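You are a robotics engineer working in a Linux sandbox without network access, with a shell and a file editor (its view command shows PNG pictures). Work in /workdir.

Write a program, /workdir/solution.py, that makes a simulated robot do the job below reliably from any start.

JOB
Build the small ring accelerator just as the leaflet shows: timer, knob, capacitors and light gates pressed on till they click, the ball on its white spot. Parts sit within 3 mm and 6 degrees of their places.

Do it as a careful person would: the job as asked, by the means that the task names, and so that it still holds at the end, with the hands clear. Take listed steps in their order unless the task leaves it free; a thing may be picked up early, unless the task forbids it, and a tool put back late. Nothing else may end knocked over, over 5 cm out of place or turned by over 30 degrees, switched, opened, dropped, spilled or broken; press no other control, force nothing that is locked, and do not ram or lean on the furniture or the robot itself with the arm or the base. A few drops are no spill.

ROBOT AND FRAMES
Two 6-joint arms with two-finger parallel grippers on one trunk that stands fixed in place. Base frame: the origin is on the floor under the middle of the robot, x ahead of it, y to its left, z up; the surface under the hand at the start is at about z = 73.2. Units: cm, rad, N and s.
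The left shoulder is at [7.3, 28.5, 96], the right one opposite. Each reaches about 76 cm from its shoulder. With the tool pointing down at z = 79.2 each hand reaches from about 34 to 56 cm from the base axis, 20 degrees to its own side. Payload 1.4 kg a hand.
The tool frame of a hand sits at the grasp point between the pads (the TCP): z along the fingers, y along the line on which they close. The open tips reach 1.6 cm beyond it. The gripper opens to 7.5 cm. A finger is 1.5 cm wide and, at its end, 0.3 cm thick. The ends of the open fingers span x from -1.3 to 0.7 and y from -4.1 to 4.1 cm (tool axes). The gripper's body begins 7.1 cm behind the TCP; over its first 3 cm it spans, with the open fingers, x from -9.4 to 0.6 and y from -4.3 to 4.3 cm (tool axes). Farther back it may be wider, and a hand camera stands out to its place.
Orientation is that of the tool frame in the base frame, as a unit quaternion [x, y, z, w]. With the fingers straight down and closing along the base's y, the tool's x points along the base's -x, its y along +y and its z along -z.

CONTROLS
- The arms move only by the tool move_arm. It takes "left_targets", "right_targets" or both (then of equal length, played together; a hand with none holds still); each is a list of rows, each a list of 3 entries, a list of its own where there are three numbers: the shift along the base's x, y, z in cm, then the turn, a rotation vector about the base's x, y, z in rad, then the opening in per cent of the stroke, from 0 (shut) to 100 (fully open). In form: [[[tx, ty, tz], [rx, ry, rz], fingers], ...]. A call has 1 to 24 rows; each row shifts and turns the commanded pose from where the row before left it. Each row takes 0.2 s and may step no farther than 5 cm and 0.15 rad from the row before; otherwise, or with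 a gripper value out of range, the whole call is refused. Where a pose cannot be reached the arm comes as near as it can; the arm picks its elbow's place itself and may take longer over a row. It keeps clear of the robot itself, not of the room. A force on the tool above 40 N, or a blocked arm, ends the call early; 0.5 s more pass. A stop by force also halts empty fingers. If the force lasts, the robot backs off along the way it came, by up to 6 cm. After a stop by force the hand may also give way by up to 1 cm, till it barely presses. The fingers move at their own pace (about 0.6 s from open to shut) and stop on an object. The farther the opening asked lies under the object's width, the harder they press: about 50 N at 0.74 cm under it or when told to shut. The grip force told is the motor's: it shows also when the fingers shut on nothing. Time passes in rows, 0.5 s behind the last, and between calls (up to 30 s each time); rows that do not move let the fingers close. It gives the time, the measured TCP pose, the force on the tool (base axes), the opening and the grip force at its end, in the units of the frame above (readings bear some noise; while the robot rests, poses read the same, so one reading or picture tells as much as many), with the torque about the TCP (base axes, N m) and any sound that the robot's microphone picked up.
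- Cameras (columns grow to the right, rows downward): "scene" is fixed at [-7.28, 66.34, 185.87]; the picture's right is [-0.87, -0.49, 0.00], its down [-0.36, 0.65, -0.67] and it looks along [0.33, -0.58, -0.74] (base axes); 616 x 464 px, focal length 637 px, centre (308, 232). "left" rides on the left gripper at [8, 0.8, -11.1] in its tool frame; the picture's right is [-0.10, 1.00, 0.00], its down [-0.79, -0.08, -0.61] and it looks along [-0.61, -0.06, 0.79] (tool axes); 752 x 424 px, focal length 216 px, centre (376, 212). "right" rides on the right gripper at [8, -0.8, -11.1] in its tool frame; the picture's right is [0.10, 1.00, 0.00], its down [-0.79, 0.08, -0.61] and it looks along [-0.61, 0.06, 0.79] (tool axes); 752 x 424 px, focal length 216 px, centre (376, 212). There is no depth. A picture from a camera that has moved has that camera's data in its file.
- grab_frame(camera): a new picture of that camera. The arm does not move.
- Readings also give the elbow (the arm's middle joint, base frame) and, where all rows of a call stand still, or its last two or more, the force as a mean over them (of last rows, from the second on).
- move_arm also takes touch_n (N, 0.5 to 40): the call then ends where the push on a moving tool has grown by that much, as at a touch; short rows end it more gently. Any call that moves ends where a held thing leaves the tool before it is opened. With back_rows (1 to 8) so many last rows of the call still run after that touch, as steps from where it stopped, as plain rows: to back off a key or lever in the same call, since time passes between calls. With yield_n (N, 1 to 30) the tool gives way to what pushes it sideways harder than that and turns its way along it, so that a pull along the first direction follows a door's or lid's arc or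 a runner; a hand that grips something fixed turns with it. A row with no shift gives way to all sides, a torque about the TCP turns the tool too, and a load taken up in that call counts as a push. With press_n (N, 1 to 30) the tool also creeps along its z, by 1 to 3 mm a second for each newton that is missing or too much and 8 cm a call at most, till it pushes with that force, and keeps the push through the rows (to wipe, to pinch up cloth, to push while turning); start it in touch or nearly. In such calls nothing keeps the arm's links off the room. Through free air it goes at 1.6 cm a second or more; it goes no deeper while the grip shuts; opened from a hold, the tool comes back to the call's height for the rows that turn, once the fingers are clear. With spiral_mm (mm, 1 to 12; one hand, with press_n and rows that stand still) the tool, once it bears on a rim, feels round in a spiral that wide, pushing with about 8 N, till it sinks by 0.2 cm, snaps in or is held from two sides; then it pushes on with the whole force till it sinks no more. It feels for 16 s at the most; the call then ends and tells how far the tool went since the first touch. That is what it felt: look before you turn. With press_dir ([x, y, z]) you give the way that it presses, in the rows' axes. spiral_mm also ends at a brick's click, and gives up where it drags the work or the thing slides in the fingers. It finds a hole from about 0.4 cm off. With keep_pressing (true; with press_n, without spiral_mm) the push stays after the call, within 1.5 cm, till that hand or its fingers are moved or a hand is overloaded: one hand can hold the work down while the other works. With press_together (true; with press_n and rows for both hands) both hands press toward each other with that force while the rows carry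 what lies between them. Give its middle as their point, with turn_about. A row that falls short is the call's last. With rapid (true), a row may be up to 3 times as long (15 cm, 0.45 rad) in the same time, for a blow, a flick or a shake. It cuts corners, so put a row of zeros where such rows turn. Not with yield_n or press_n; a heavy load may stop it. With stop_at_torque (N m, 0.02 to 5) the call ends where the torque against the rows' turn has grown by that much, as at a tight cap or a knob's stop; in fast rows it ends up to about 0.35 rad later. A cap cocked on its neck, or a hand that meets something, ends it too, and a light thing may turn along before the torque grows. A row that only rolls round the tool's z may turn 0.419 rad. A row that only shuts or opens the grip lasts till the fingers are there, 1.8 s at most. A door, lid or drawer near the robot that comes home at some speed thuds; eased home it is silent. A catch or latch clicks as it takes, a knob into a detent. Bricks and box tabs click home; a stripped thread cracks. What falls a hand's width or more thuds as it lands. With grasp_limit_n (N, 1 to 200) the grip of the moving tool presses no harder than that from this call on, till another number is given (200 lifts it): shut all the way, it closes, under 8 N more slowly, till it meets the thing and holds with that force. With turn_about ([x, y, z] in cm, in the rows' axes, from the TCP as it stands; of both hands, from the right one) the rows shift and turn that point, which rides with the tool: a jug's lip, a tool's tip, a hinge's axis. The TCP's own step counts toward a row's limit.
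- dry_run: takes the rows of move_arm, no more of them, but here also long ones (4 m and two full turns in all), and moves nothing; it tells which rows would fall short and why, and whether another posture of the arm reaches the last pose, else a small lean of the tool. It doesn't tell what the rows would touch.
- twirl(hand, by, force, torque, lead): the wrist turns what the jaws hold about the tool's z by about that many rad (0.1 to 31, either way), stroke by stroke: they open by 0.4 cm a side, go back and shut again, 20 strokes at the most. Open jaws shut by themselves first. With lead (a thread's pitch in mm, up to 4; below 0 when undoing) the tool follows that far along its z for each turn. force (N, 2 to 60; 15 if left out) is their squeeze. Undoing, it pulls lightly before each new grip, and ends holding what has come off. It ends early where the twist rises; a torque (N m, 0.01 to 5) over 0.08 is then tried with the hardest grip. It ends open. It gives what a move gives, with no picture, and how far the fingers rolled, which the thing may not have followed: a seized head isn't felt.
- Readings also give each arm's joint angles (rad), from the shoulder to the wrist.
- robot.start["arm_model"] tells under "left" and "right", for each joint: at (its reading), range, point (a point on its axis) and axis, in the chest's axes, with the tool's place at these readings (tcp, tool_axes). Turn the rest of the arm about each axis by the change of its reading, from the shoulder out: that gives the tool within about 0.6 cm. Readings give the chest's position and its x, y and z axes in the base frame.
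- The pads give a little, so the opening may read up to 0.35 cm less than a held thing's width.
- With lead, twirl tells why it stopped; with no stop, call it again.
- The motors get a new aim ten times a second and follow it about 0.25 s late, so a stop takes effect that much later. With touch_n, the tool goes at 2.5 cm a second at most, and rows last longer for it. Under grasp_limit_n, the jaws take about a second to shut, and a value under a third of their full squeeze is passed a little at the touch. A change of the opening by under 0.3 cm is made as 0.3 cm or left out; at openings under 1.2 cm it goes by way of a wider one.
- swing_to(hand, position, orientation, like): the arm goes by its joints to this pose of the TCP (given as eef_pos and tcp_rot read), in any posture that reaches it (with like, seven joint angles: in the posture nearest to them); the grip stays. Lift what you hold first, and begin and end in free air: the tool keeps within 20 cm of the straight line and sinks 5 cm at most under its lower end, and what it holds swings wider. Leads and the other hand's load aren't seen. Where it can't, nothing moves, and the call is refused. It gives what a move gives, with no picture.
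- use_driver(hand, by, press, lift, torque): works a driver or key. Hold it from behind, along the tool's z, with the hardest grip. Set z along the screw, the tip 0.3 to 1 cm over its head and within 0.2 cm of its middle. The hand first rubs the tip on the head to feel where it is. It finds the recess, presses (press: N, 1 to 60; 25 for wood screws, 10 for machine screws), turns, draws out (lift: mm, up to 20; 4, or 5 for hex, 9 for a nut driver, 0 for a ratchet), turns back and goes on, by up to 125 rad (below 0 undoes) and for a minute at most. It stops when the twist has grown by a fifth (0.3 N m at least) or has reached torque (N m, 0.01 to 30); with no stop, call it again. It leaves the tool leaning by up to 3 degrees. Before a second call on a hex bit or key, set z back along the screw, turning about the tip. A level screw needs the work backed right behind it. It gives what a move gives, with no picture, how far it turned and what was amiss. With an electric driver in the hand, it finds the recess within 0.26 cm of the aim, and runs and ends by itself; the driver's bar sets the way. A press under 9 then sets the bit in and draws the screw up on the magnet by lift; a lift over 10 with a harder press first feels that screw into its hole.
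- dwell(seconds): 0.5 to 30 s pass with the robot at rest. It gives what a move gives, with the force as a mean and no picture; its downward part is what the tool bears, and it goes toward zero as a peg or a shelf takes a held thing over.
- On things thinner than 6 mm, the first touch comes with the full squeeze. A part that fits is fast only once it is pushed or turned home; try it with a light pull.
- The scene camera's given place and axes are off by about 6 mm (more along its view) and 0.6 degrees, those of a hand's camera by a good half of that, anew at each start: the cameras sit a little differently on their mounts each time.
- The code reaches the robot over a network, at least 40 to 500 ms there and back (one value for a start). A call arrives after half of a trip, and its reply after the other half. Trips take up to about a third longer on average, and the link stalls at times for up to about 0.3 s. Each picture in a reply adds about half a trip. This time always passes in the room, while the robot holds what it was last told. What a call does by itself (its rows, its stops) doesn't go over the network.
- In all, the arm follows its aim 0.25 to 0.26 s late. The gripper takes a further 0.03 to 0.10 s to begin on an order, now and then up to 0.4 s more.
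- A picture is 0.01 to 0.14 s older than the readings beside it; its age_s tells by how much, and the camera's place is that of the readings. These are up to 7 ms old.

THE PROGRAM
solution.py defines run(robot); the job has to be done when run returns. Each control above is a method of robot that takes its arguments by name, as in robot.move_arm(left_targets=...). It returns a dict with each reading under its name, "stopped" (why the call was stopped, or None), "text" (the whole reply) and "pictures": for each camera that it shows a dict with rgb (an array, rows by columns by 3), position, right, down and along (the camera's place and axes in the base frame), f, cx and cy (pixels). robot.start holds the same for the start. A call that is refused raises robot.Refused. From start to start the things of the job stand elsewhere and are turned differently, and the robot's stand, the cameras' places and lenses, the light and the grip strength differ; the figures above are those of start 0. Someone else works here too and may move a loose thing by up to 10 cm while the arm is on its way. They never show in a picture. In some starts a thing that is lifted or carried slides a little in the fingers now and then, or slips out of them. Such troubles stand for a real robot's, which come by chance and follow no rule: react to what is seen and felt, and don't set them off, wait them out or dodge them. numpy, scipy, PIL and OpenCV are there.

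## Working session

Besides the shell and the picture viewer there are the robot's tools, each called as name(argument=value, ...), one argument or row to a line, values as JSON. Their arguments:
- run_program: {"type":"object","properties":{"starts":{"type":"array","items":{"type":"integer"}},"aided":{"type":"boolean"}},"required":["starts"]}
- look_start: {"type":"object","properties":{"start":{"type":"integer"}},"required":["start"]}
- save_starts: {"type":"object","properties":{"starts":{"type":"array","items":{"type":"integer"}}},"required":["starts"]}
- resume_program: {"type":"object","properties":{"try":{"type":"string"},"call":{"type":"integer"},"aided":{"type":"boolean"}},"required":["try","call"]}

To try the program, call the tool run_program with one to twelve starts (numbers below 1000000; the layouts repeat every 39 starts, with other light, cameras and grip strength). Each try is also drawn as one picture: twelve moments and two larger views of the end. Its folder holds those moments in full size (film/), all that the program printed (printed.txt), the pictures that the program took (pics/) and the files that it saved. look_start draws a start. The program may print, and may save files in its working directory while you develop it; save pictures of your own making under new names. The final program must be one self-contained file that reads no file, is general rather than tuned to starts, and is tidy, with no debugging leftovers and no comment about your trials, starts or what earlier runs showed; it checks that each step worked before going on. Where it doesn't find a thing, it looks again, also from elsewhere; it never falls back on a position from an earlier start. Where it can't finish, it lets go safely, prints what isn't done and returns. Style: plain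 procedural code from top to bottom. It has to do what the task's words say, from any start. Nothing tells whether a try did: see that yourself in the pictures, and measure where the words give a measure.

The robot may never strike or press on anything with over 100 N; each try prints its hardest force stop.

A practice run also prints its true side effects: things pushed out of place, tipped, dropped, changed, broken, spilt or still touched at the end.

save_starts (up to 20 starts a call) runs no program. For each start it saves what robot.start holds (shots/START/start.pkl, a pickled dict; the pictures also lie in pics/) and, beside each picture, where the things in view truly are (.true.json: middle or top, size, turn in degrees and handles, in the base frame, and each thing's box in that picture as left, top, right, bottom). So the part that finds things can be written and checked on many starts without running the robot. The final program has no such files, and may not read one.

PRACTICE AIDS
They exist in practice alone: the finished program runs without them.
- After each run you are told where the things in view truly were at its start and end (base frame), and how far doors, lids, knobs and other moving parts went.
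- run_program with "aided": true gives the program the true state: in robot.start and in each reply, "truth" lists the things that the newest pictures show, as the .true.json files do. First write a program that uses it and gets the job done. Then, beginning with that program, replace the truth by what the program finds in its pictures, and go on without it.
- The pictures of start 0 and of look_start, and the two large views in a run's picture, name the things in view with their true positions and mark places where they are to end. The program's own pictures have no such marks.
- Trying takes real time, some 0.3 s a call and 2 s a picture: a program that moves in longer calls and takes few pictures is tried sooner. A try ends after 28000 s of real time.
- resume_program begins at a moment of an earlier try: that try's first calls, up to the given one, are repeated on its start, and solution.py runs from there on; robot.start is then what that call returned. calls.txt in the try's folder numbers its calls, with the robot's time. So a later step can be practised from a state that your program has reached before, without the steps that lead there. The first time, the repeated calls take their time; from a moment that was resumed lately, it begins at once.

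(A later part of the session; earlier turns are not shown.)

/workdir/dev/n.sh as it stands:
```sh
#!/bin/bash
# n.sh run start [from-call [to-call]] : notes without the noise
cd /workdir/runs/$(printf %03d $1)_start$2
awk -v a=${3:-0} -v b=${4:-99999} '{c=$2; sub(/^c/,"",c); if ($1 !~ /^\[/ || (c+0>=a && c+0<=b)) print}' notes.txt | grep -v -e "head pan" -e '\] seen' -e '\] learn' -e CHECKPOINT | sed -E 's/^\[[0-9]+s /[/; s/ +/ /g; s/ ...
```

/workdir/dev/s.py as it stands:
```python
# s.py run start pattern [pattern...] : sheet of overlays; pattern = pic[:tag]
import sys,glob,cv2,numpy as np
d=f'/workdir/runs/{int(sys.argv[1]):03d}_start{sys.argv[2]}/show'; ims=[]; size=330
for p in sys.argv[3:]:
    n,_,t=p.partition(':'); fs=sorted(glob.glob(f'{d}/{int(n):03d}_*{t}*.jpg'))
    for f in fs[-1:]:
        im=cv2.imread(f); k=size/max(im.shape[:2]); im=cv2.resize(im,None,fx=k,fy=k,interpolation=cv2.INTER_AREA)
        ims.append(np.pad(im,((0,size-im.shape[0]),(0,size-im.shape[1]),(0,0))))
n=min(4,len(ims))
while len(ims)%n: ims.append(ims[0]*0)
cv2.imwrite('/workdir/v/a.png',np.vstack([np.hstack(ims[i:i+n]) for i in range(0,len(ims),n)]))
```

```bash
cd /workdir && cat src/6_plan.py; dev/n.sh 19 93 140 200 | cut -c1-260
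```

```text
# ---------------------------------------------------------------- planning
# A move takes one part with one grasp either to its place or to a stop on the mat.

MARGINS = np.array([(0.2, np.inf), (0.4, 1.5), (0.8, 0.5), (1.6, 0.2)])
STOP_COST = 3.0
PLAY = {"take": 1.0, "fetch": 2.2, "stop": 1.0, "place": 0.6}
# To fetch a far part the jaws may meet it askew; it turns to lie flat between them.
SKEWS = [(shift(z=1) @ turn("z", roll * DEG) @ turn("x", lean * DEG) @ shift(z=-1), 1 + np.hypot(roll, lean) / 8)
         for roll in (-24, -12, 0, 12, 24) for lean in (-24, -12, 0, 12, 24) if 0 < np.hypot(roll, lean) < 30]


def relief_levels(part):
    heights = relief(part)
    return np.array([widened(heights, margin) for margin in MARGINS[:, 0]])


def opened_hands(arm, openings):
    shut = hand_cloud(arm, 0)
    return shut + np.minimum(openings, STROKE)[:, None, None] * (hand_cloud(arm, 1) - shut)


def posture_costs(arm, kind, tools, q, purpose):
    """Joints near their limits, a straight elbow and leaning tools are poor; at a place, so is a slanting view."""
    costs = 8 * (0.16 - slack(q)).clip(0) + (6 if purpose == "place" else 1.5) * (0.9 - q[:, 2]).clip(0) + 12 * (0.68 - q[:, 2]).clip(0)
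    if purpose != "place":
        return costs + 0.4 * np.arccos(-tools[:, 2, 2].clip(-1, 1)) ** 2
    lean = np.arccos(-tools[:, 2, 2].clip(-1, 1))
    slant = np.arccos(tools[:, 2, :3] @ unit(arm.mount[:3, 3]))
    if kind is BALL:
        # The fingers are to close along the track, so that they keep the ball from rolling when it is let go.
        costs = costs + 12 * (tools[:, :3, 1] @ board_pose()[:3, 1]) ** 2
    return costs + (lean / (0.3 if kind.clicks else 0.5)) ** 2 + 1.5 * slant ** 2


def blind_costs(arm, kind, T, tools):
    """The robot's own shelf may hide a part from the hand's camera, at the grasp or above it."""
    eyes, middle = (tools @ arm.mount)[:, :3, 3], middle_of(kind, T)
    return sum(5.0 * ~in_sight(eyes + [-0.5, 0, up], middle - [back, 0, 0]) for up in (0, 5) for back in (0, min(kind.radius, 2)))


def viable_grasps(kind, T, purpose, skew=np.eye(4)):
    """The twins and grasps that come from above and clear both the part itself and its ground."""
    own = np.full(RELIEF_SIZE, MAT_TOP - 0.4, np.float32)
    raise_relief(own, kind.shape, T)
    tools = (T @ kind.twins)[:, None] @ (kind.tools @ skew)
    twin, grasp = np.nonzero((tools[..., 2, 2] < -0.45) & (abs(tools[..., 2, 1]) < 0.3))
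    free = headroom(own, carry(tools[twin, grasp], opened_hands(world.arms[0], kind.widths[grasp] + PLAY[purpose]))) > 0
    return twin[free], grasp[free]


def grasp_costs(kind, T, levels, purpose, skew=np.eye(4), viable=None):
    """For each arm and grasp: its cost on a part with pose T, and on which twin of that pose."""
    twin, grasp = viable or viable_grasps(kind, T, purpose, skew)
    tools = (T @ kind.twins)[twin] @ kind.tools[grasp] @ skew
    costs = np.full((2, len(kind.twins), len(kind.tools)), np.inf)
    for arm, table in zip(world.arms, costs):
        q, raised = joints_for(arm, np.array([tools, shift(z=2 + kind.engage) @ tools]))
        k = np.flatnonzero((slack(q) > 0.04) & (slack(raised) > 0.03))
        if len(k):
            hands = opened_hands(arm, kind.widths[grasp[k]] + PLAY[purpose])
            rooms = headroom(levels, carry(tools[k], hands))
            cost = posture_costs(arm, kind, tools[k], q[k], purpose)
            if T[0, 3] < SHELF_EDGE + 14:
                rooms = np.minimum(rooms, 10 * headroom(ROBOT_BODY, carry(stated_tool(arm, q[k]), hands)))
                cost += blind_costs(arm, kind, T, tools[k])
            if purpose != "place":
                cost += sum(2.0 * ~in_sight((tools[k] @ arm.mount)[:, :3, 3] + [0, 0, up], middle_of(kind, T), levels[0]) for up in (0, 5))
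            cost += 3 * (0.4 - rooms[0]).clip(0)
            cost += np.where(rooms < 0.12, MARGINS[:, 1:], 0).sum(0)
            table[twin[k], grasp[k]] = np.where(headroom(levels[-1], arm_cloud(arm, q[k])) > 0.5, cost, np.inf)
    return costs.min(1), costs.argmin(1)


def stops_for(kind, rest, levels):
    """Poses in which a part can be set down on free bits of the mat."""
    free = (levels[0] < MAT_TOP + 0.05) & on_mat(RELIEF_X, RELIEF_Y, 0.5)
    room = cv2.distanceTransform(free.astype(np.uint8), cv2.DIST_L2, 5) * GRAIN
    stops, points = [], kind.shape.points[::2]
    for arms in (world.arms, world.arms[1:]):
        away = np.max([abs(np.hypot(RELIEF_X - arm.base[0, 3], RELIEF_Y - arm.base[1, 3]) - 36) for arm in arms], 0)
        merit = np.where(room > 2.5, np.minimum(room, kind.radius + 5) - 0.3 * (away - 4).clip(0), -np.inf)
        for _ in range(5):
            cell = np.unravel_index(merit.argmax(), merit.shape)
            if np.isfinite(merit[cell]):
                x, y = RELIEF_X[cell], RELIEF_Y[cell]
                merit[np.hypot(RELIEF_X - x, RELIEF_Y - y) < 4] = -np.inf
                poses = shift(x, y, MAT_TOP) @ turn("z", np.arange(0, 360 / len(kind.twins), 30) * DEG) @ rest
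                clouds = carry(poses, points)
                stops += list(poses[(headroom(levels[2], clouds) > -0.1) & on_mat(clouds[..., 0], clouds[..., 1], 0.3).all(1)])
    return stops


def rests_of(kind):
    """The ways in which a part may be set down; any will do for a kind that has been upset."""
    return kind.rests if kind.name in world.upset else kind.rests[:kind.usual_rests]


def free_places(kind):
    return [place for place in kind.places if all(part.place is not place for part in world.parts)]


def plan_move(part, places):
    """The first move of the cheapest way to bring a part to one of the places or, without any, out of the way."""
    kind, levels = part.kind, relief_levels(part)
    ways = [(*grasp_costs(kind, part.pose, levels, "take"), np.eye(4), 0.0)]
    if (ways[0][0] + kind.costs + part.blame).min() > 3:
        ways += [(*grasp_costs(kind, part.pose, levels, "fetch", skew), skew, cost) for skew, cost in SKEWS]
    offers = np.array([costs + extra for costs, _, _, extra in ways])
    taking = offers.min(0) + kind.costs + part.blame
    if not np.isfinite(taking).any():
        return None
    ends = [board_pose() @ shift(z=kind.drop) @ place for place in places]
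    tables = [grasp_costs(kind, T, levels, "place") for T in ends]
    totals = np.array([costs for costs, _ in tables] + [np.full(taking.shape, np.inf)])
    stop_cost = STOP_COST + part.stops
    if (taking + totals).min() > taking.min() + totals.min() + stop_cost + 0.5 or not np.isfinite(totals).any():
        for rest in rests_of(kind):
            viable = viable_grasps(kind, shift(30, 0, MAT_TOP) @ rest, "stop")
            stops = [T for T in stops_for(kind, rest, levels) if places or norm(T[:2, 3] - part.pose[:2, 3]) > 8]
            tables += [grasp_costs(kind, T, levels, "stop", viable=viable) for T in stops]
            ends += stops
        at_stops = np.array([costs for costs, _ in tables[len(places):]]).reshape(-1, *taking.shape)
        direct = totals[:-1]
        onward = np.full(len(at_stops), np.inf if places else 0.0)
        for _ in range(4):
            totals = np.concatenate([direct, at_stops + stop_cost + onward[:, None, None], totals[-1:]])
            onward = np.minimum(onward, (at_stops + kind.costs + totals.min(0)).min((1, 2)))
    end, a, g = np.unravel_index((taking + totals).argmin(), totals.shape)
    if not np.isfinite(taking[a, g] + totals[end, a, g]):
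        return None
    _, twins, skew, askew = ways[offers[:, a, g].argmin()]
    twin_here, twin_there = kind.twins[twins[a, g]], kind.twins[tables[end][1][a, g]]
    return Record(part=part, arm=world.arms[a], index=(a, g), grasp=twin_here @ kind.tools[g], skew=skew,
                  width=kind.widths[g], play=PLAY["fetch" if askew else "take"], twin=twin_there @ inverse(twin_here),
                  place=places[end] if end < len(places) else None, end=ends[end], cost=taking[a, g] + totals[end, a, g])


def blame_for(move):
    """What a move that fails adds to the cost of its grasp and of those like it."""
    kind, (a, g) = move.part.kind, move.index
    unlike = norm(((kind.twins @ kind.tools[g])[:, None] - kind.tools)[..., :3, :].reshape(len(kind.twins), -1, 12)).min(0)
    return np.outer(np.where(np.arange(2) == a, 1, 0.3), np.exp(-unlike ** 2))


def in_the_way(part):
    """The nearest loose part of the kit without which this one could be moved."""
    others = [other for other in world.parts if other is not part and other.pose is not None and other.kind.places]
    for other in sorted(others, key=lambda other: norm(other.pose[:3, 3] - part.pose[:3, 3]))[:4]:
        T, other.pose = other.pose, None
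        move = plan_move(part, free_places(part.kind))
        other.pose = T
        if move is not None:
            return other
    return None


def ways_to_push(part):
    """The free shifts along the table that leave a part easier to grip, with their costs, the best ones first."""
    kind, levels, T = part.kind, relief_levels(part), laid_down(part.kind, part.pose)
    ground = widened(np.where(ROBOT_BODY > 0, MAT_TOP - MAT_THICKNESS, relief(part)).astype(np.float32), 0.2)

    def cost_at(end):
        reach = min(norm((end - arm.base)[:2, 3]) for arm in world.arms)
        grasp = min((grasp_costs(kind, end, levels, "take")[0] + kind.costs + part.blame).min(), 15)
        return max(reach - 60, 0) + 0.15 * (grasp + norm((end - board_pose())[:2, 3]))

    offers, staying = [], cost_at(T)
    for heading, length in itertools.product(np.arange(0, 360, 15) * DEG, (3, 5)):
        way = length * np.array([np.cos(heading), np.sin(heading), 0])
        end = shift(*way) @ T
        room = headroom(ground, carry(shift(*np.outer(way, np.linspace(0.2, 1, 6))) @ T, kind.shape.points[::2])).min()
        if room > -0.3 and may_lie_at(*middle_of(kind, end)[:2]):
            gain = staying - cost_at(end)
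            offers += [(2 * (room < -0.1) - gain, way)] * int(gain > 0.1 * length)
    return sorted(offers, key=lambda offer: offer[0])


def plan_push(part):
    """The arm, the tool pose with the shut fingertips as low as they go behind the part, and the shift to push it by."""
    kind, middle = part.kind, middle_of(part.kind, part.pose)
    heights, others = widened(relief(), 0.2), widened(relief(part), 0.4)
    yaw, lean, roll, behind = (grid.ravel() for grid in np.meshgrid(
        np.arange(0, 360, 15) * DEG, np.array([15, 35, 48, 55, 60]) * DEG, np.arange(0, 360, 30) * DEG, np.arange(0.5, kind.radius + 2, 0.5)))
    turns = turn("z", yaw) @ turn("y", lean) @ DOWN @ turn("z", roll) @ shift(z=0.6 - FINGER_TIP)
    offers = []
    for (way_cost, way), arm in itertools.product(ways_to_push(part)[:20], world.arms):
        hand, tools = hand_cloud(arm, 0), shift(*(middle - np.outer(behind, unit(way))).T) @ turns
        k = np.flatnonzero(slack(joints_for(arm, tools)) > 0.04)
        lifts = 0.1 - headroom(heights, carry(tools[k], hand[hand[:, 2] > -2.2]))
        tools = shift(z=lifts) @ tools[k]
        q = joints_for(arm, np.array([tools, shift(*way) @ tools, shift(z=1.5) @ tools]))
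        costs = way_cost + 4 * lifts.clip(0) + 0.3 * behind[k] + lean[k] ** 2 + 8 * (0.3 - slack(q).min(0)).clip(0)
        k = np.argsort(np.where(slack(q).min(0) > 0.04, costs, np.inf))[:min((slack(q).min(0) > 0.04).sum(), 1500)]
        body = hand[hand[:, 2] < -0.5]
        rooms = [headroom(others, carry(shift(*share * way) @ tools[k], body)) for share in (0, 0.5, 1)]
        rooms += [headroom(ROBOT_BODY, carry(stated_tool(arm, q[0, k]), hand)), headroom(others, arm_cloud(arm, q[0, k]))]
        offers += [(costs[i], arm, tools[i], way) for i in k[np.min(rooms, 0) > 0.4][:1]]
    return min(offers, key=lambda offer: offer[0])[1:] if offers else None


def stop_for_load(arm):
    """The best stop for the part as it sits in the hand."""
    kind = Record(**{**vars(arm.load.kind), "tools": inverse(arm.in_hand)[None], "widths": np.array([arm.width])})
    levels, a, offers = relief_levels(arm.load), int(arm is world.arms[1]), []
    for rest in rests_of(kind):
        viable = viable_grasps(kind, shift(30, 0, MAT_TOP) @ rest, "stop")
        for T in stops_for(kind, rest, levels):
            costs, twins = grasp_costs(kind, T, levels, "stop", viable=viable)
            offers.append((costs[a, 0], T @ kind.twins[twins[a, 0]]))
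    cost, T = min(offers, key=lambda offer: offer[0], default=(np.inf, None))
    if not np.isfinite(cost):
        raise Trouble("there is no room to set the part down")
    return T
[c140 p35] lower [-0.2 -0.0 -7.7 -0.0 0.2 0.0] lag [-0.6 0.1 -1.0] [-0.8 0.9 1.5]
[c141 p35] lower [0.1 -0.5 -1.4 0.2 -0.2 0.0] lag [-0.4 -0.4 -0.6] [1.8 -2.2 -0.1]
[c143 p35] dragged [1.5 1.5 0.1 -0.1 -0.8 -0.3] [4.1 -3.7 -0.6]
[c144 p35] dragged [3.6 10.7 1.4 -0.6 -0.1 -0.4] [1.3 -2.5 0. ]
[c145 p35] dragged [4.7 19.1 1.1 -0.1 0.0 -0.3] [4. -4.2 -0.3]
[c146 p35] dragged [7.4 27.9 0.7 -0.1 0.2 -0.5] [0.6 -2.3 0.9]
[c148 p35] rise [0.0 -0.0 -0.4 0.0 0.0 0. ] lag [0.0 -0.0 4.5] [1.7 0.1 -0.6]
[c149 p35] rise [1.3 -1.1 -8.7 -0.1 -0.4 0.0] lag [1.4 -1.2 7.7] [-4.1 2.1 1. ]
[c150 p35] rise [-1.4 1.4 -54.4 0.4 0.1 0.2] lag [-0. 0.2 4.7] [1.7 -0.7 -0.8]
[c152 p36] recheck timer False 0.8 0.6 [0.2 1.6 -1.0 -2.9 2.7 -0.7]
[c152 p36] recheck green disc False 0.9 0.7 [3.9 3.7 0.2 0.3 -0.0 -5.1]
[c152 p36] recheck light gate True 0.6 0.7 [14.5 3.0 0.2 -0.0 0.1 -27.8]
[c152 p36] MOVE light gate right [69.4 -58.7 73.8] 2.7 1.0 to [42.7 13.8 73.8] False 16.4 [0.6 -0.3 -0.6]
[c154 p37] recheck timer False 0.8 0.5 [3. -0.4 -1.0 0.8 -1.9 -0.0]
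[c154 p37] recheck light gate True 0.6 0.7 [2.5 -1.2 -1.8 -2.1 -0.1 -0.7]
[c154 p37] lower [0.1 0.6 -59.1 -1.6 0.2 -0.6] lag [0. 0. 0.] [-2.9 0.7 0.3]
[c155 p37] lower [-1.2 -0.2 -53.7 -0.1 0.3 -0.0] lag [-1.2 -0.2 -2.6] [0.8 -0.3 0.1]
[c156 p37] lower [0.9 -0.4 -42.5 -0.2 0.1 -0.0] lag [-0.3 -0.6 0.6] [0.3 0.7 0.1]
[c157 p37] lower [0.8 0.5 -16.1 0.1 -0.3 0.2 ] lag [0.5 -0.0 1.5] [-3.9 2.5 0.5]
[c158 p37] lower [0.1 -0.2 -8.5 0.1 0.0 -0.1] lag [0.7 -0.3 1.0] [1.1 -0.3 0.7]
[c160 p38] refit 0.4 0.0 [0. 0. -0. -0. 0. 0.] free -0.1 [0. 0. -0. -0. 0. 0.]
[c160 p38] TROUBLE the part is not between the fingers
[c163 p38] rise [0.5 0.4 -0.6 -0.0 -0.1 0.0] lag [0.5 0.4 4.3 ] [0.7 -0.2 -0.9]
[c164 p38] rise [0.9 -0.0 -11.2 -0.1 -0.1 -0.0] lag [1.5 0.4 5.0] [5.9 -2.9 -1.3]
[c165 p38] rise [1.0 -0.4 -14.2 -0.1 -0.3 -0. ] lag [2.5 0.0 7.0] [-2.2 0.9 0.2]
[c165 p38] MOVE light gate right [69.6 -58.8 73.6] 2.7 1.0 to [42.7 13.8 73.8] False 17.4 [0.6 -0.3 -0.6]
[c166 p38] rise [-0.1 -0.3 -4.8 -0.0 -0.0 -0.0] lag [-0.1 -0.2 0.5] [1.1 -0.2 -1.2]
[c168 p39] recheck timer False 0.9 0.5 [-0.7 -1.4 0.2 0.3 -0.0 0.0]
[c168 p39] recheck green disc False 0.7 0.6 [-0.3 -3.9 -0.4 -0.3 -0.3 3.8 ]
[c168 p39] recheck light gate True 0.5 0.7 [-1.5 -0.7 0.2 0.1 -0.3 1.5]
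[c168 p39] lower [-1.5 -2.0 -49.5 0.0 -0.2 1.3] lag [0. 0. 0.] [0.8 0.3 0. ]
[c169 p39] lower [-1.8 -0.3 -46.7 0.1 0.6 0.2] lag [-1.8 -0.3 -5.2] [6.4 -3. -1.4]
[c170 p39] lower [-0.8 0.1 -23.9 0.2 0.2 0.0] lag [-2.6 -0.2 -10.5] [-6. 3.8 1.6]
[c171 p39] lower [-0.6 0.0 -8.2 0.0 -0.1 0.0] lag [-3.3 -0.1 -9.2] [-6.4 4.2 1.5]
[c173 p40] refit 0.4 0.0 [0. 0. 0. 0. 0. 0.] free -0.1 [0. 0. 0. 0. 0. 0.]
[c173 p40] TROUBLE the part is not between the fingers
[c176 p40] rise [0.9 -0.4 0.3 -0.0 -0.2 -0. ] lag [0.9 -0.4 5.3] [1.2 -0.6 -1.1]
[c177 p40] rise [1.6 -0.7 -9.5 -0.2 -0.6 -0. ] lag [2.6 -1.1 7.7] [-5.9 2.6 0.1]
[c178 p40] rise [-1.0 1.6 -21.9 0.1 0.4 -0.0] lag [1.5 0.5 5.4] [6. -3. -2.4]
[c178 p40] MOVE light gate right [69.5 -58.9 73.7] 2.7 1.0 to [42.7 13.8 73.8] False 19.7 [0.6 -0.3 -0.6]
[c180 p41] recheck timer False 0.9 0.5 [0.1 0.0 0.4 0.1 0.0 0.1]
[c180 p41] recheck light gate True 0.6 0.6 [1.6 -0.9 -0.1 0. 0.2 0.2]
[c180 p41] lower [1.2 -1.3 -52.1 0.2 0.3 0.1] lag [0. 0. 0.] [-0.9 0.6 -0.7]
[c181 p41] lower [0.5 -1.5 -23.4 -0.0 0.1 0.1] lag [0.5 -1.5 -2.5] [-2.7 1.4 0.7]
[c182 p41] lower [-0.1 -0.4 -16.2 -0.0 0.0 -0.1] lag [0.4 -1.9 -3.3] [-2.4 1.1 0.3]
[c183 p41] lower [-0.6 1.3 -9.9 0. 0.1 -0.0] lag [-0.2 -0.6 -5.1] [-3.3 1.7 1.4]
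[c185 p42] refit 0.4 0.0 [0. 0. 0. 0. -0. -0.] free -0.1 [0. 0. 0. 0. -0. -0.]
[c185 p42] TROUBLE the part is not between the fingers
[c188 p42] rise [2.3 -3.6 4.0 -0.3 -0.9 -0.1] lag [2.3 -3.6 9.0] [-6.3 2.3 0.3]
[c189 p42] rise [-1.4 1.9 -15.8 -0.0 0.4 -0.0] lag [0.9 -1.6 5.2] [2.9 -1.2 -0.6]
[c190 p42] rise [1.0 1.1 -13.6 -0.0 0.0 0.3] lag [2.0 -0.4 6.6] [6.3 -2.3 -0.8]
[c190 p42] MOVE light gate right [69.6 -59.0 73.7 ] 2.7 1.0 to [42.7 13.8 73.8] False 22.0 [0.6 -0.3 -0.6]
[c192 p43] recheck timer False 0.8 0.5 [0.2 1.5 -1.0 -0.5 -0.0 -0.3]
[c192 p43] recheck light gate True 0.6 0.6 [-1.5 2.4 -0.1 -0.0 0.2 -1.2]
[c192 p43] settle [-3.4 4.2 -0. 0.0 0.3 -1.1]
[c193 p43] lower [1.3 -0.2 -50.6 -0.1 -0.3 -0.1] lag [0. 0. 0.] [0.7 -0.4 -0.2]
[c194 p43] lower [-0.8 1.1 -50.7 0.2 0.1 -0.1] lag [-0.8 1.1 -8.1 ] [-1.8 0.4 0. ]
[c195 p43] lower [-1.0 0.0 -45.0 0.3 0.5 0.1] lag [-1.9 1.1 -10.3] [0.3 -0.4 0.3]
[c196 p43] lower [1.5 -2.2 -14.7 -0.3 -0.1 -0.1] lag [-0.3 -1.0 -6.9] [-5.9 1.1 1.5]
[c197 p43] lower [-0.7 -0.9 -5.4 0.0 0.0 -0.1 ] lag [-1.1 -2.0 -6.5] [3.5 -1.5 -0.8]
[c199 p44] refit 0.4 0.0 [0. -0. 0. 0. -0. 0.] free -0.1 [0. -0. 0. 0. -0. 0.]
[c199 p44] TROUBLE the part is not between the fingers
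```

```bash
cd /workdir && python dev/s.py 19 93 37:hover 38:grasp 40:grasp 44:grasp; ls runs | tail -8; ls runs/*019*93* | head -30
```

```text
018_start96
018_start97
019_start122
019_start132
019_start136
019_start44
019_start58
019_start93
calls.txt
cp
film
film.png
log.pkl
notes.txt
pics
printed.txt
show
solution.py
```

View /workdir/v/a.png

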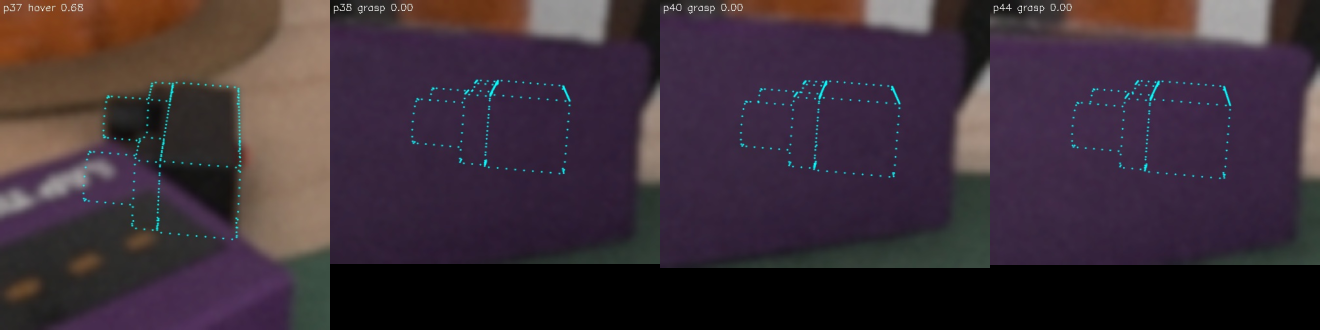

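```bash
cd /workdir && cat src/3_fit.py
```

```text
# ---------------------------------------------------------------- fitting shapes to pictures
# A search is a list of (reach, tolerance) in pixels, from coarse to fine.

NARROW = ((4, 1.5), (3, 1), (3, 0.7))
MEDIUM = ((8, 4), (5, 2)) + NARROW[1:]
WIDE = ((20, 8), (12, 5)) + MEDIUM


def project(view, points):
    """The pixels of points in the camera's frame."""
    return points[..., :2] / np.maximum(points[..., 2:], 1e-3) * view.focal + view.centre


def inside(view, pixels, border=0):
    return ((pixels >= border) & (pixels <= view.size - 1 - border)).all(-1)


def hidden(shape, eye, points, margin):
    """Which of the points the shape, grown by the margin, hides from the eye."""
    rays = points - eye
    lengths, directions = norm(rays), unit(rays)
    result = np.zeros(len(points), bool)
    for solid, planes in zip(shape.solids, shape.planes):
        middle = solid.mean(0) - eye
        radius = norm(solid - eye - middle).max() + 2 * max(margin, 0)
        along = directions @ middle
        k = np.flatnonzero((middle @ middle - along ** 2 < radius ** 2) & (along - radius < lengths) & ~result)
        if len(k):
            rate = rays[k] @ planes[:, :3].T
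            cut = (margin - planes[:, 3] - planes[:, :3] @ eye) / np.where(abs(rate) < 1e-9, 1e-9, rate)
            entering = rate <= -1e-9
            result[k] = np.where(entering, cut, 0).max(1).clip(0) < np.where(entering, 1, cut).min(1).clip(None, 1)
    return result


def outline(shape, eye):
    """The samples and their tangents, with those of round faces moved to the outline."""
    sight = eye - shape.points
    tangents = shape.tangents.copy()
    ball = shape.traits[:, 1] == 2
    tangents[ball] = unit(np.cross(tangents[ball], sight[ball]))
    sight -= tangents * (sight * tangents).sum(1, keepdims=True)
    radius = shape.traits[:, :1]
    sine = (abs(radius) / np.maximum(norm(sight), 1e-6)[:, None]).clip(0, 1)
    sight = unit(sight)
    return shape.points + abs(radius) * sine * sight + radius * np.sqrt(1 - sine ** 2) * np.cross(tangents, sight), tangents


def visible_edges(view, shape, T, screens=()):
    """The samples in sight when the shape has pose T in the camera's frame; screens may hide them."""
    eye = inverse(T)[:3, 3]
    points, tangents = outline(shape, eye)
    seen = carry(T, points)
    k = np.flatnonzero((seen[:, 2] > 2) & inside(view, project(view, seen), 5))
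    for screen, at in screens:
        back = inverse(at)
        k = k[~hidden(screen, back[:3, 3], carry(back, seen[k]), 0.12)]
    k = k[~hidden(shape, eye, points[k], -0.025)]
    pixels = project(view, seen[k])
    along = 100 * (project(view, seen[k] + 0.01 * tangents[k] @ T[:3, :3].T) - pixels)
    weights = np.minimum(norm(along) * shape.traits[k, 2] / 3, 1)
    return Record(pose=T, points=points[k], pixels=pixels, normals=unit(along[:, ::-1] * [-1, 1]),
                  weights=weights, drawn=shape.traits[k, 1] == 1)


def pixels_at(image, at):
    return cv2.remap(image, at.astype(np.float32), None, cv2.INTER_LINEAR, borderMode=cv2.BORDER_REPLICATE)


def peaks(response, steps, scale):
    """The offsets and the strengths of the four highest peaks in each row."""
    a, b, c = response[:, :-2], response[:, 1:-1], response[:, 2:]
    offsets = steps[1:-1] + 0.5 * (steps[1] - steps[0]) * (a - c) / np.minimum(a - 2 * b + c, -1e-6)
    strengths = np.where((b > a) & (b >= c), b, 0) / scale
    best = np.argsort(-strengths, axis=1)[:, :4]
    return np.take_along_axis(offsets, best, 1), np.take_along_axis(strengths, best, 1)


def edge_candidates(image, edges, reach):
    """The edges of an image that lie across each sample."""
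    steps = np.arange(-reach - 2, reach + 2.01, 0.5)
    profile = 0
    for aside in (-1, 0, 1):
        centres = edges.pixels + aside * edges.normals[:, ::-1] * [1, -1]
        at = (centres[:, None] + steps[:, None] * edges.normals[:, None]).astype(np.float32)
        profile = profile + cv2.remap(image, at, None, cv2.INTER_CUBIC, borderMode=cv2.BORDER_REPLICATE) / 3
    slope = norm(profile[:, 5:-3] + profile[:, 6:-2] - profile[:, 3:-5] - profile[:, 2:-6]) / 3
    light = profile.sum(2)
    before, here, after = light[:, :-8], light[:, 4:-4], light[:, 8:]
    dip = 0.3 * ((np.minimum(before, after) - here).clip(0) + (before + after - 2 * here).clip(0))
    level = (light[:, 3:-7] + light[:, 7:-3]) / 6
    return peaks(np.where(edges.drawn[:, None], dip, slope), steps[4:-4], 2.2 * level + 0.03)


def fit_edges(view, shape, T, doubt, screens=(), search=MEDIUM, start=None, finder=None, blur=0.0):
    """Fits a shape whose pose in the camera's frame is T with covariance doubt.

    Blur may swell or shrink it by so many pixels, which must not be taken for a change of distance.
    Gives the fitted pose, the share of the edges that were found, and what they tell of the pose.
    """
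    prior, swell = np.linalg.inv(doubt), 0.0
    fit = Record(pose=T if start is None else start, score=0.0, information=np.zeros((6, 6)), support=0.0)
    for reach, tolerance in search:
        edges = visible_edges(view, shape, fit.pose, screens)
        if len(edges.points) < 8:
            return Record(pose=T, score=0.0, information=np.zeros((6, 6)), support=0.0)
        offsets, strengths = (finder or partial(edge_candidates, view.light))(edges, reach)
        merit = np.sqrt(np.minimum(strengths / 0.15, 1).clip(0)) * (strengths > 0.012)
        rows = np.arange(len(offsets))
        outward = ((edges.pixels - edges.pixels.mean(0)) * edges.normals).sum(1) / norm(edges.pixels.std(0))
        for _ in range(5):
            seen = carry(fit.pose, edges.points)
            misses = offsets - ((project(view, seen) - edges.pixels) * edges.normals).sum(1)[:, None]
            match = merit * np.exp(-0.5 * np.minimum(((misses - swell * outward[:, None]) / tolerance) ** 2, 50))
            best = match.argmax(1)
            weights = edges.weights * match[rows, best]
            depth = seen[:, 2:]
            pull = np.c_[edges.normals, -(edges.normals * seen[:, :2]).sum(1, keepdims=True) / depth]
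            pull = (pull * view.focal / depth) @ fit.pose[:3, :3]
            jacobian = np.c_[pull, np.cross(edges.points, pull)]
            trust = weights / max(tolerance, 1) ** 2
            swelling = blur ** 2 * trust * outward / (blur ** 2 * trust @ outward ** 2 + 1)
            weighted = (jacobian.T - np.outer(jacobian.T @ swelling, outward)) * trust
            fit.information = weighted @ jacobian
            step = np.linalg.solve(fit.information + prior, weighted @ misses[rows, best] - prior @ gap(T, fit.pose))
            swell = swelling @ (misses[rows, best] - jacobian @ step)
            fit.pose = fit.pose @ nudge(step)
        fit.support = weights.sum()
        fit.score = fit.support / edges.weights.sum()
    return fit


def convex_mask(view, solids, T, mask, value=1, corner=(0, 0)):
    """Paints solids, with pose T in the camera's frame, into a mask that begins at a corner of the picture."""
    for solid in solids:
        seen = carry(T, solid)
        if seen[:, 2].max() > 1:
            seen[:, 2] = seen[:, 2].clip(1)
            hull = cv2.convexHull(np.round((project(view, seen) - corner) * 16).astype(np.int32))
            cv2.fillConvexPoly(mask, hull, value, cv2.LINE_8, 4)
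    return mask


def grown(mask, radius):
    return cv2.dilate(mask, cv2.getStructuringElement(cv2.MORPH_ELLIPSE, (2 * radius + 1,) * 2))


def camera_of(picture):
    return pose(picture["position"], np.transpose([picture["right"], picture["down"], picture["along"]]))


def make_view(arm, picture):
    """A hand camera's picture in linear light, with its calibrated pose."""
    rgb = np.asarray(picture["rgb"])[:, :, :3]
    return Record(arm=arm, q=arm.q, pose=camera_at(arm, arm.q), opening=arm.opening, shades=None, gripper=None,
                  light=cv2.GaussianBlur((rgb.astype(np.float32) / 255) ** 2.2, (0, 0), 0.5),
                  focal=picture["f"], centre=np.array([picture["cx"], picture["cy"]]) - 0.5,
                  size=np.array(rgb.shape[1::-1]))


def gripper_screen(view):
    return gripper_shape(view.opening), inverse(calibration(view.arm)[1])


def gripper_mask(view):
    if view.gripper is None:
        shape, T = gripper_screen(view)
        view.gripper = grown(convex_mask(view, shape.solids, T, np.zeros(view.size[::-1], np.uint8)), 3) > 0
    return view.gripper


CELL = 0.5
GROUND_X, GROUND_Y = np.meshgrid(np.arange(5, 90, CELL), np.arange(-105, 80, CELL))


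def ground_map(view, image, z):
    """The image as it lies on the level plane at z, and where that plane is in good sight."""
    seen = carry(inverse(view.pose), np.dstack([GROUND_X, GROUND_Y, np.full(GROUND_X.shape, z)]))
    at = project(view, seen).clip(-9, 9999).astype(np.float32)
    shown = cv2.remap((~gripper_mask(view)).astype(np.uint8), at, None, cv2.INTER_NEAREST) > 0
    steep = norm(seen) < 2.8 * (view.pose[2, 3] - z)
    return cv2.remap(image, at, None, cv2.INTER_NEAREST), shown & steep & (seen[..., 2] > 1)


def balanced(inner, outer):
    return inner / inner.sum() - outer / outer.sum()


def best_place(ground, pattern, yaws, allowed):
    """The score and the pose at which a pattern, a function of x and y, best matches a ground map."""
    x, y = np.meshgrid(*[np.arange(-52, 53) * CELL] * 2)
    best = (-np.inf, None)
    for yaw in yaws:
        template = pattern(x * np.cos(yaw) + y * np.sin(yaw), y * np.cos(yaw) - x * np.sin(yaw))
        scores = np.where(allowed, cv2.filter2D(ground, -1, template, borderType=cv2.BORDER_CONSTANT), -1)
        at = np.unravel_index(scores.argmax(), scores.shape)
        if scores[at] > best[0]:
            best = scores[at], shift(GROUND_X[at], GROUND_Y[at]) @ turn("z", yaw)
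    return best


# ---------------------------------------------------------------- calibration
# One Kalman filter holds both arms' errors and the places of the board and the mat.

def find_camera_mount(arm, view):
    """Places the camera relative to the fingers that it shows."""
    shape, T = gripper_screen(view)
    doubt = spread(0.5, 0.45 * DEG)
    fit = fit_edges(view, shape, T, restated(doubt, inverse(T)), search=WIDE)
    if fit.score > 0.5:
        arm.mount = inverse(fit.pose)
        information = adjoint(arm.mount).T @ fit.information @ adjoint(arm.mount) / 4
        mount = arm.slot[12:18]
        world.doubt[np.ix_(mount, mount)] = np.linalg.inv(np.linalg.inv(doubt) + information) + spread(0.02, 0.05 * DEG)


def forecast(view, landmark, state):
    """A landmark's pose in the camera's frame, and how it depends on the filter's state."""
    def seen(x):
        return inverse(camera_at(view.arm, view.q, x)) @ landmark_pose(landmark, x)

    T = seen(state)
    jacobian = np.zeros((6, len(state)))
    for k in np.r_[view.arm.slot, landmark.slot]:
        other = state.copy()
        other[k] += 1e-4
        jacobian[:, k] = gap(T, seen(other)) / 1e-4
    return T, jacobian


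def arm_noise(T):
    """What the calibration cannot explain, for a thing with pose T in the camera's frame."""
    return restated(spread(0.06, 0.13 * DEG), inverse(T))


def learn(view, landmark, fit):
    """Updates the filter with a fit of a landmark, unless the two disagree."""
    noise = np.linalg.inv(fit.information + np.eye(6) * 1e-3) + arm_noise(fit.pose)
    state = world.state
    for _ in range(3):
        T, jacobian = forecast(view, landmark, state)
        surprise = gap(T, fit.pose) + jacobian @ (state - world.state)
        weight = np.linalg.inv(jacobian @ world.doubt @ jacobian.T + noise)
        gain = world.doubt @ jacobian.T @ weight
        state = world.state + gain @ surprise
    note("learn", view.arm.name, "mat" if landmark is MAT else "board", round(fit.score, 2), round(fit.support), "chi", round(surprise @ weight @ surprise, 1), state[landmark.slot])
    if surprise @ weight @ surprise > 60:
        return False
    world.state = state
    world.doubt = world.doubt - gain @ jacobian @ world.doubt
    world.doubt = (world.doubt + world.doubt.T) / 2 + np.diag(np.r_[ERROR_SPREAD, ERROR_SPREAD, np.zeros(6)] * 0.004) ** 2
    view.pose = camera_at(view.arm, view.q)
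    return True


def unsettle(landmark, length, angle):
    """Allows for a landmark lying elsewhere than the filter has it."""
    world.doubt[landmark.slot, landmark.slot] += np.square([length, length, angle])


def expected(view, landmark):
    T, jacobian = forecast(view, landmark, world.state)
    return T, jacobian @ world.doubt @ jacobian.T + arm_noise(T)


def warmth_of(view):
    """Redness against greenness, which tells wood from mat whatever the shadows."""
    red, green, _ = np.moveaxis(cv2.GaussianBlur(view.light, (0, 0), 1) + 0.004, 2, 0)
    return np.log(red / green).clip(-0.5, 0.5)


def warm_edges(view):
    return partial(edge_candidates, np.dstack([warmth_of(view) + 1] * 3))


def track_mat(view, screens):
    """Calibrates on the edges of the mat, as far as they are in sight."""
    T, doubt = expected(view, MAT)
    rough = fit_edges(view, MAT_EDGE, T, 6 * doubt, screens, WIDE[1:3], finder=warm_edges(view))
    fit = fit_edges(view, MAT_EDGE, rough.pose, restated(spread(0.5, 2 * DEG), inverse(T)), screens, NARROW[1:])
    return fit.score > 0.75 and fit.support > 25 and learn(view, MAT, fit)


def track_board(view, screens=()):
    """Fits the board, with what is built on it, near its known place; None if it is not there."""
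    T, doubt = expected(view, BOARD)
    screens = [gripper_screen(view), *screens]
    fits = []
    for widen, search in ((2, MEDIUM), (30, WIDE)):
        if all(fit.score < 0.62 for fit in fits):
            rough = fit_edges(view, world.built, T, widen * doubt, screens, search)
            fits.append(fit_edges(view, world.built, rough.pose, spread(0.5, 2 * DEG), screens, NARROW[1:]))
    fit = max(fits, key=lambda f: f.score)
    show("board", view, world.built, fit, screens)
    return fit if fit.score > 0.54 and fit.support > 40 and learn(view, BOARD, fit) else None


def search_board(view):
    """Looks for the board anywhere in the view: a wooden rectangle with mat around it."""
    ground, shown = ground_map(view, warmth_of(view), BOARD_TOP)

    def plank(x, y):
        beyond = np.maximum(abs(x) - BOARD_HALF[0], abs(y) - BOARD_HALF[1])
        return balanced(beyond < 0, (beyond > 0) & (beyond < 3))

    score, place = best_place(ground * shown, plank, np.arange(0, PI, 3 * DEG), shown)
    note("board search", score)
    if score < 0.25:
        return None
    T, screens = inverse(view.pose) @ shift(z=BOARD_TOP) @ place, [gripper_screen(view)]
    doubt = spread(2.0, 4 * DEG)
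    rough = fit_edges(view, board_shape(True), T, doubt, screens, WIDE[:3], finder=warm_edges(view))
    if world.board_known and (inverse(view.pose @ rough.pose) @ board_pose())[0, 0] < 0:
        rough.pose = rough.pose @ turn("z", PI)
    fit = max((fit_edges(view, world.built, rough.pose, doubt, screens, search) for search in (WIDE[1:], MEDIUM)),
              key=lambda f: f.score)
    show("search", view, world.built, fit, screens)
    if fit.score < 0.54 or fit.support < 150:
        return None
    if not world.board_known:
        marks = project(view, carry(fit.pose, [(x, y, 0) for x in (-1.6, -0.8, 0, 0.8, 1.6) for y in (11.5, -11.5)]))
        u, v = marks.round().astype(int).clip(0, view.size - 1).T
        signs = (colour_mask(view, "blue")[v, u] * 1 - colour_mask(view, "orange")[v, u]) * inside(view, marks)
        vote = signs[::2].sum() - signs[1::2].sum()
        if abs(vote) < 3:
            return None
        if vote < 0:
            fit = fit_edges(view, world.built, fit.pose @ turn("z", PI), doubt, screens, NARROW)
    elif learn(view, BOARD, fit):
        return fit
    T = view.pose @ fit.pose
    world.state[BOARD.slot] = T[0, 3], T[1, 3], np.arctan2(T[1, 0], T[0, 0])
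    unsettle(BOARD, 10, 0.3)
    return fit if learn(view, BOARD, fit) else None
```

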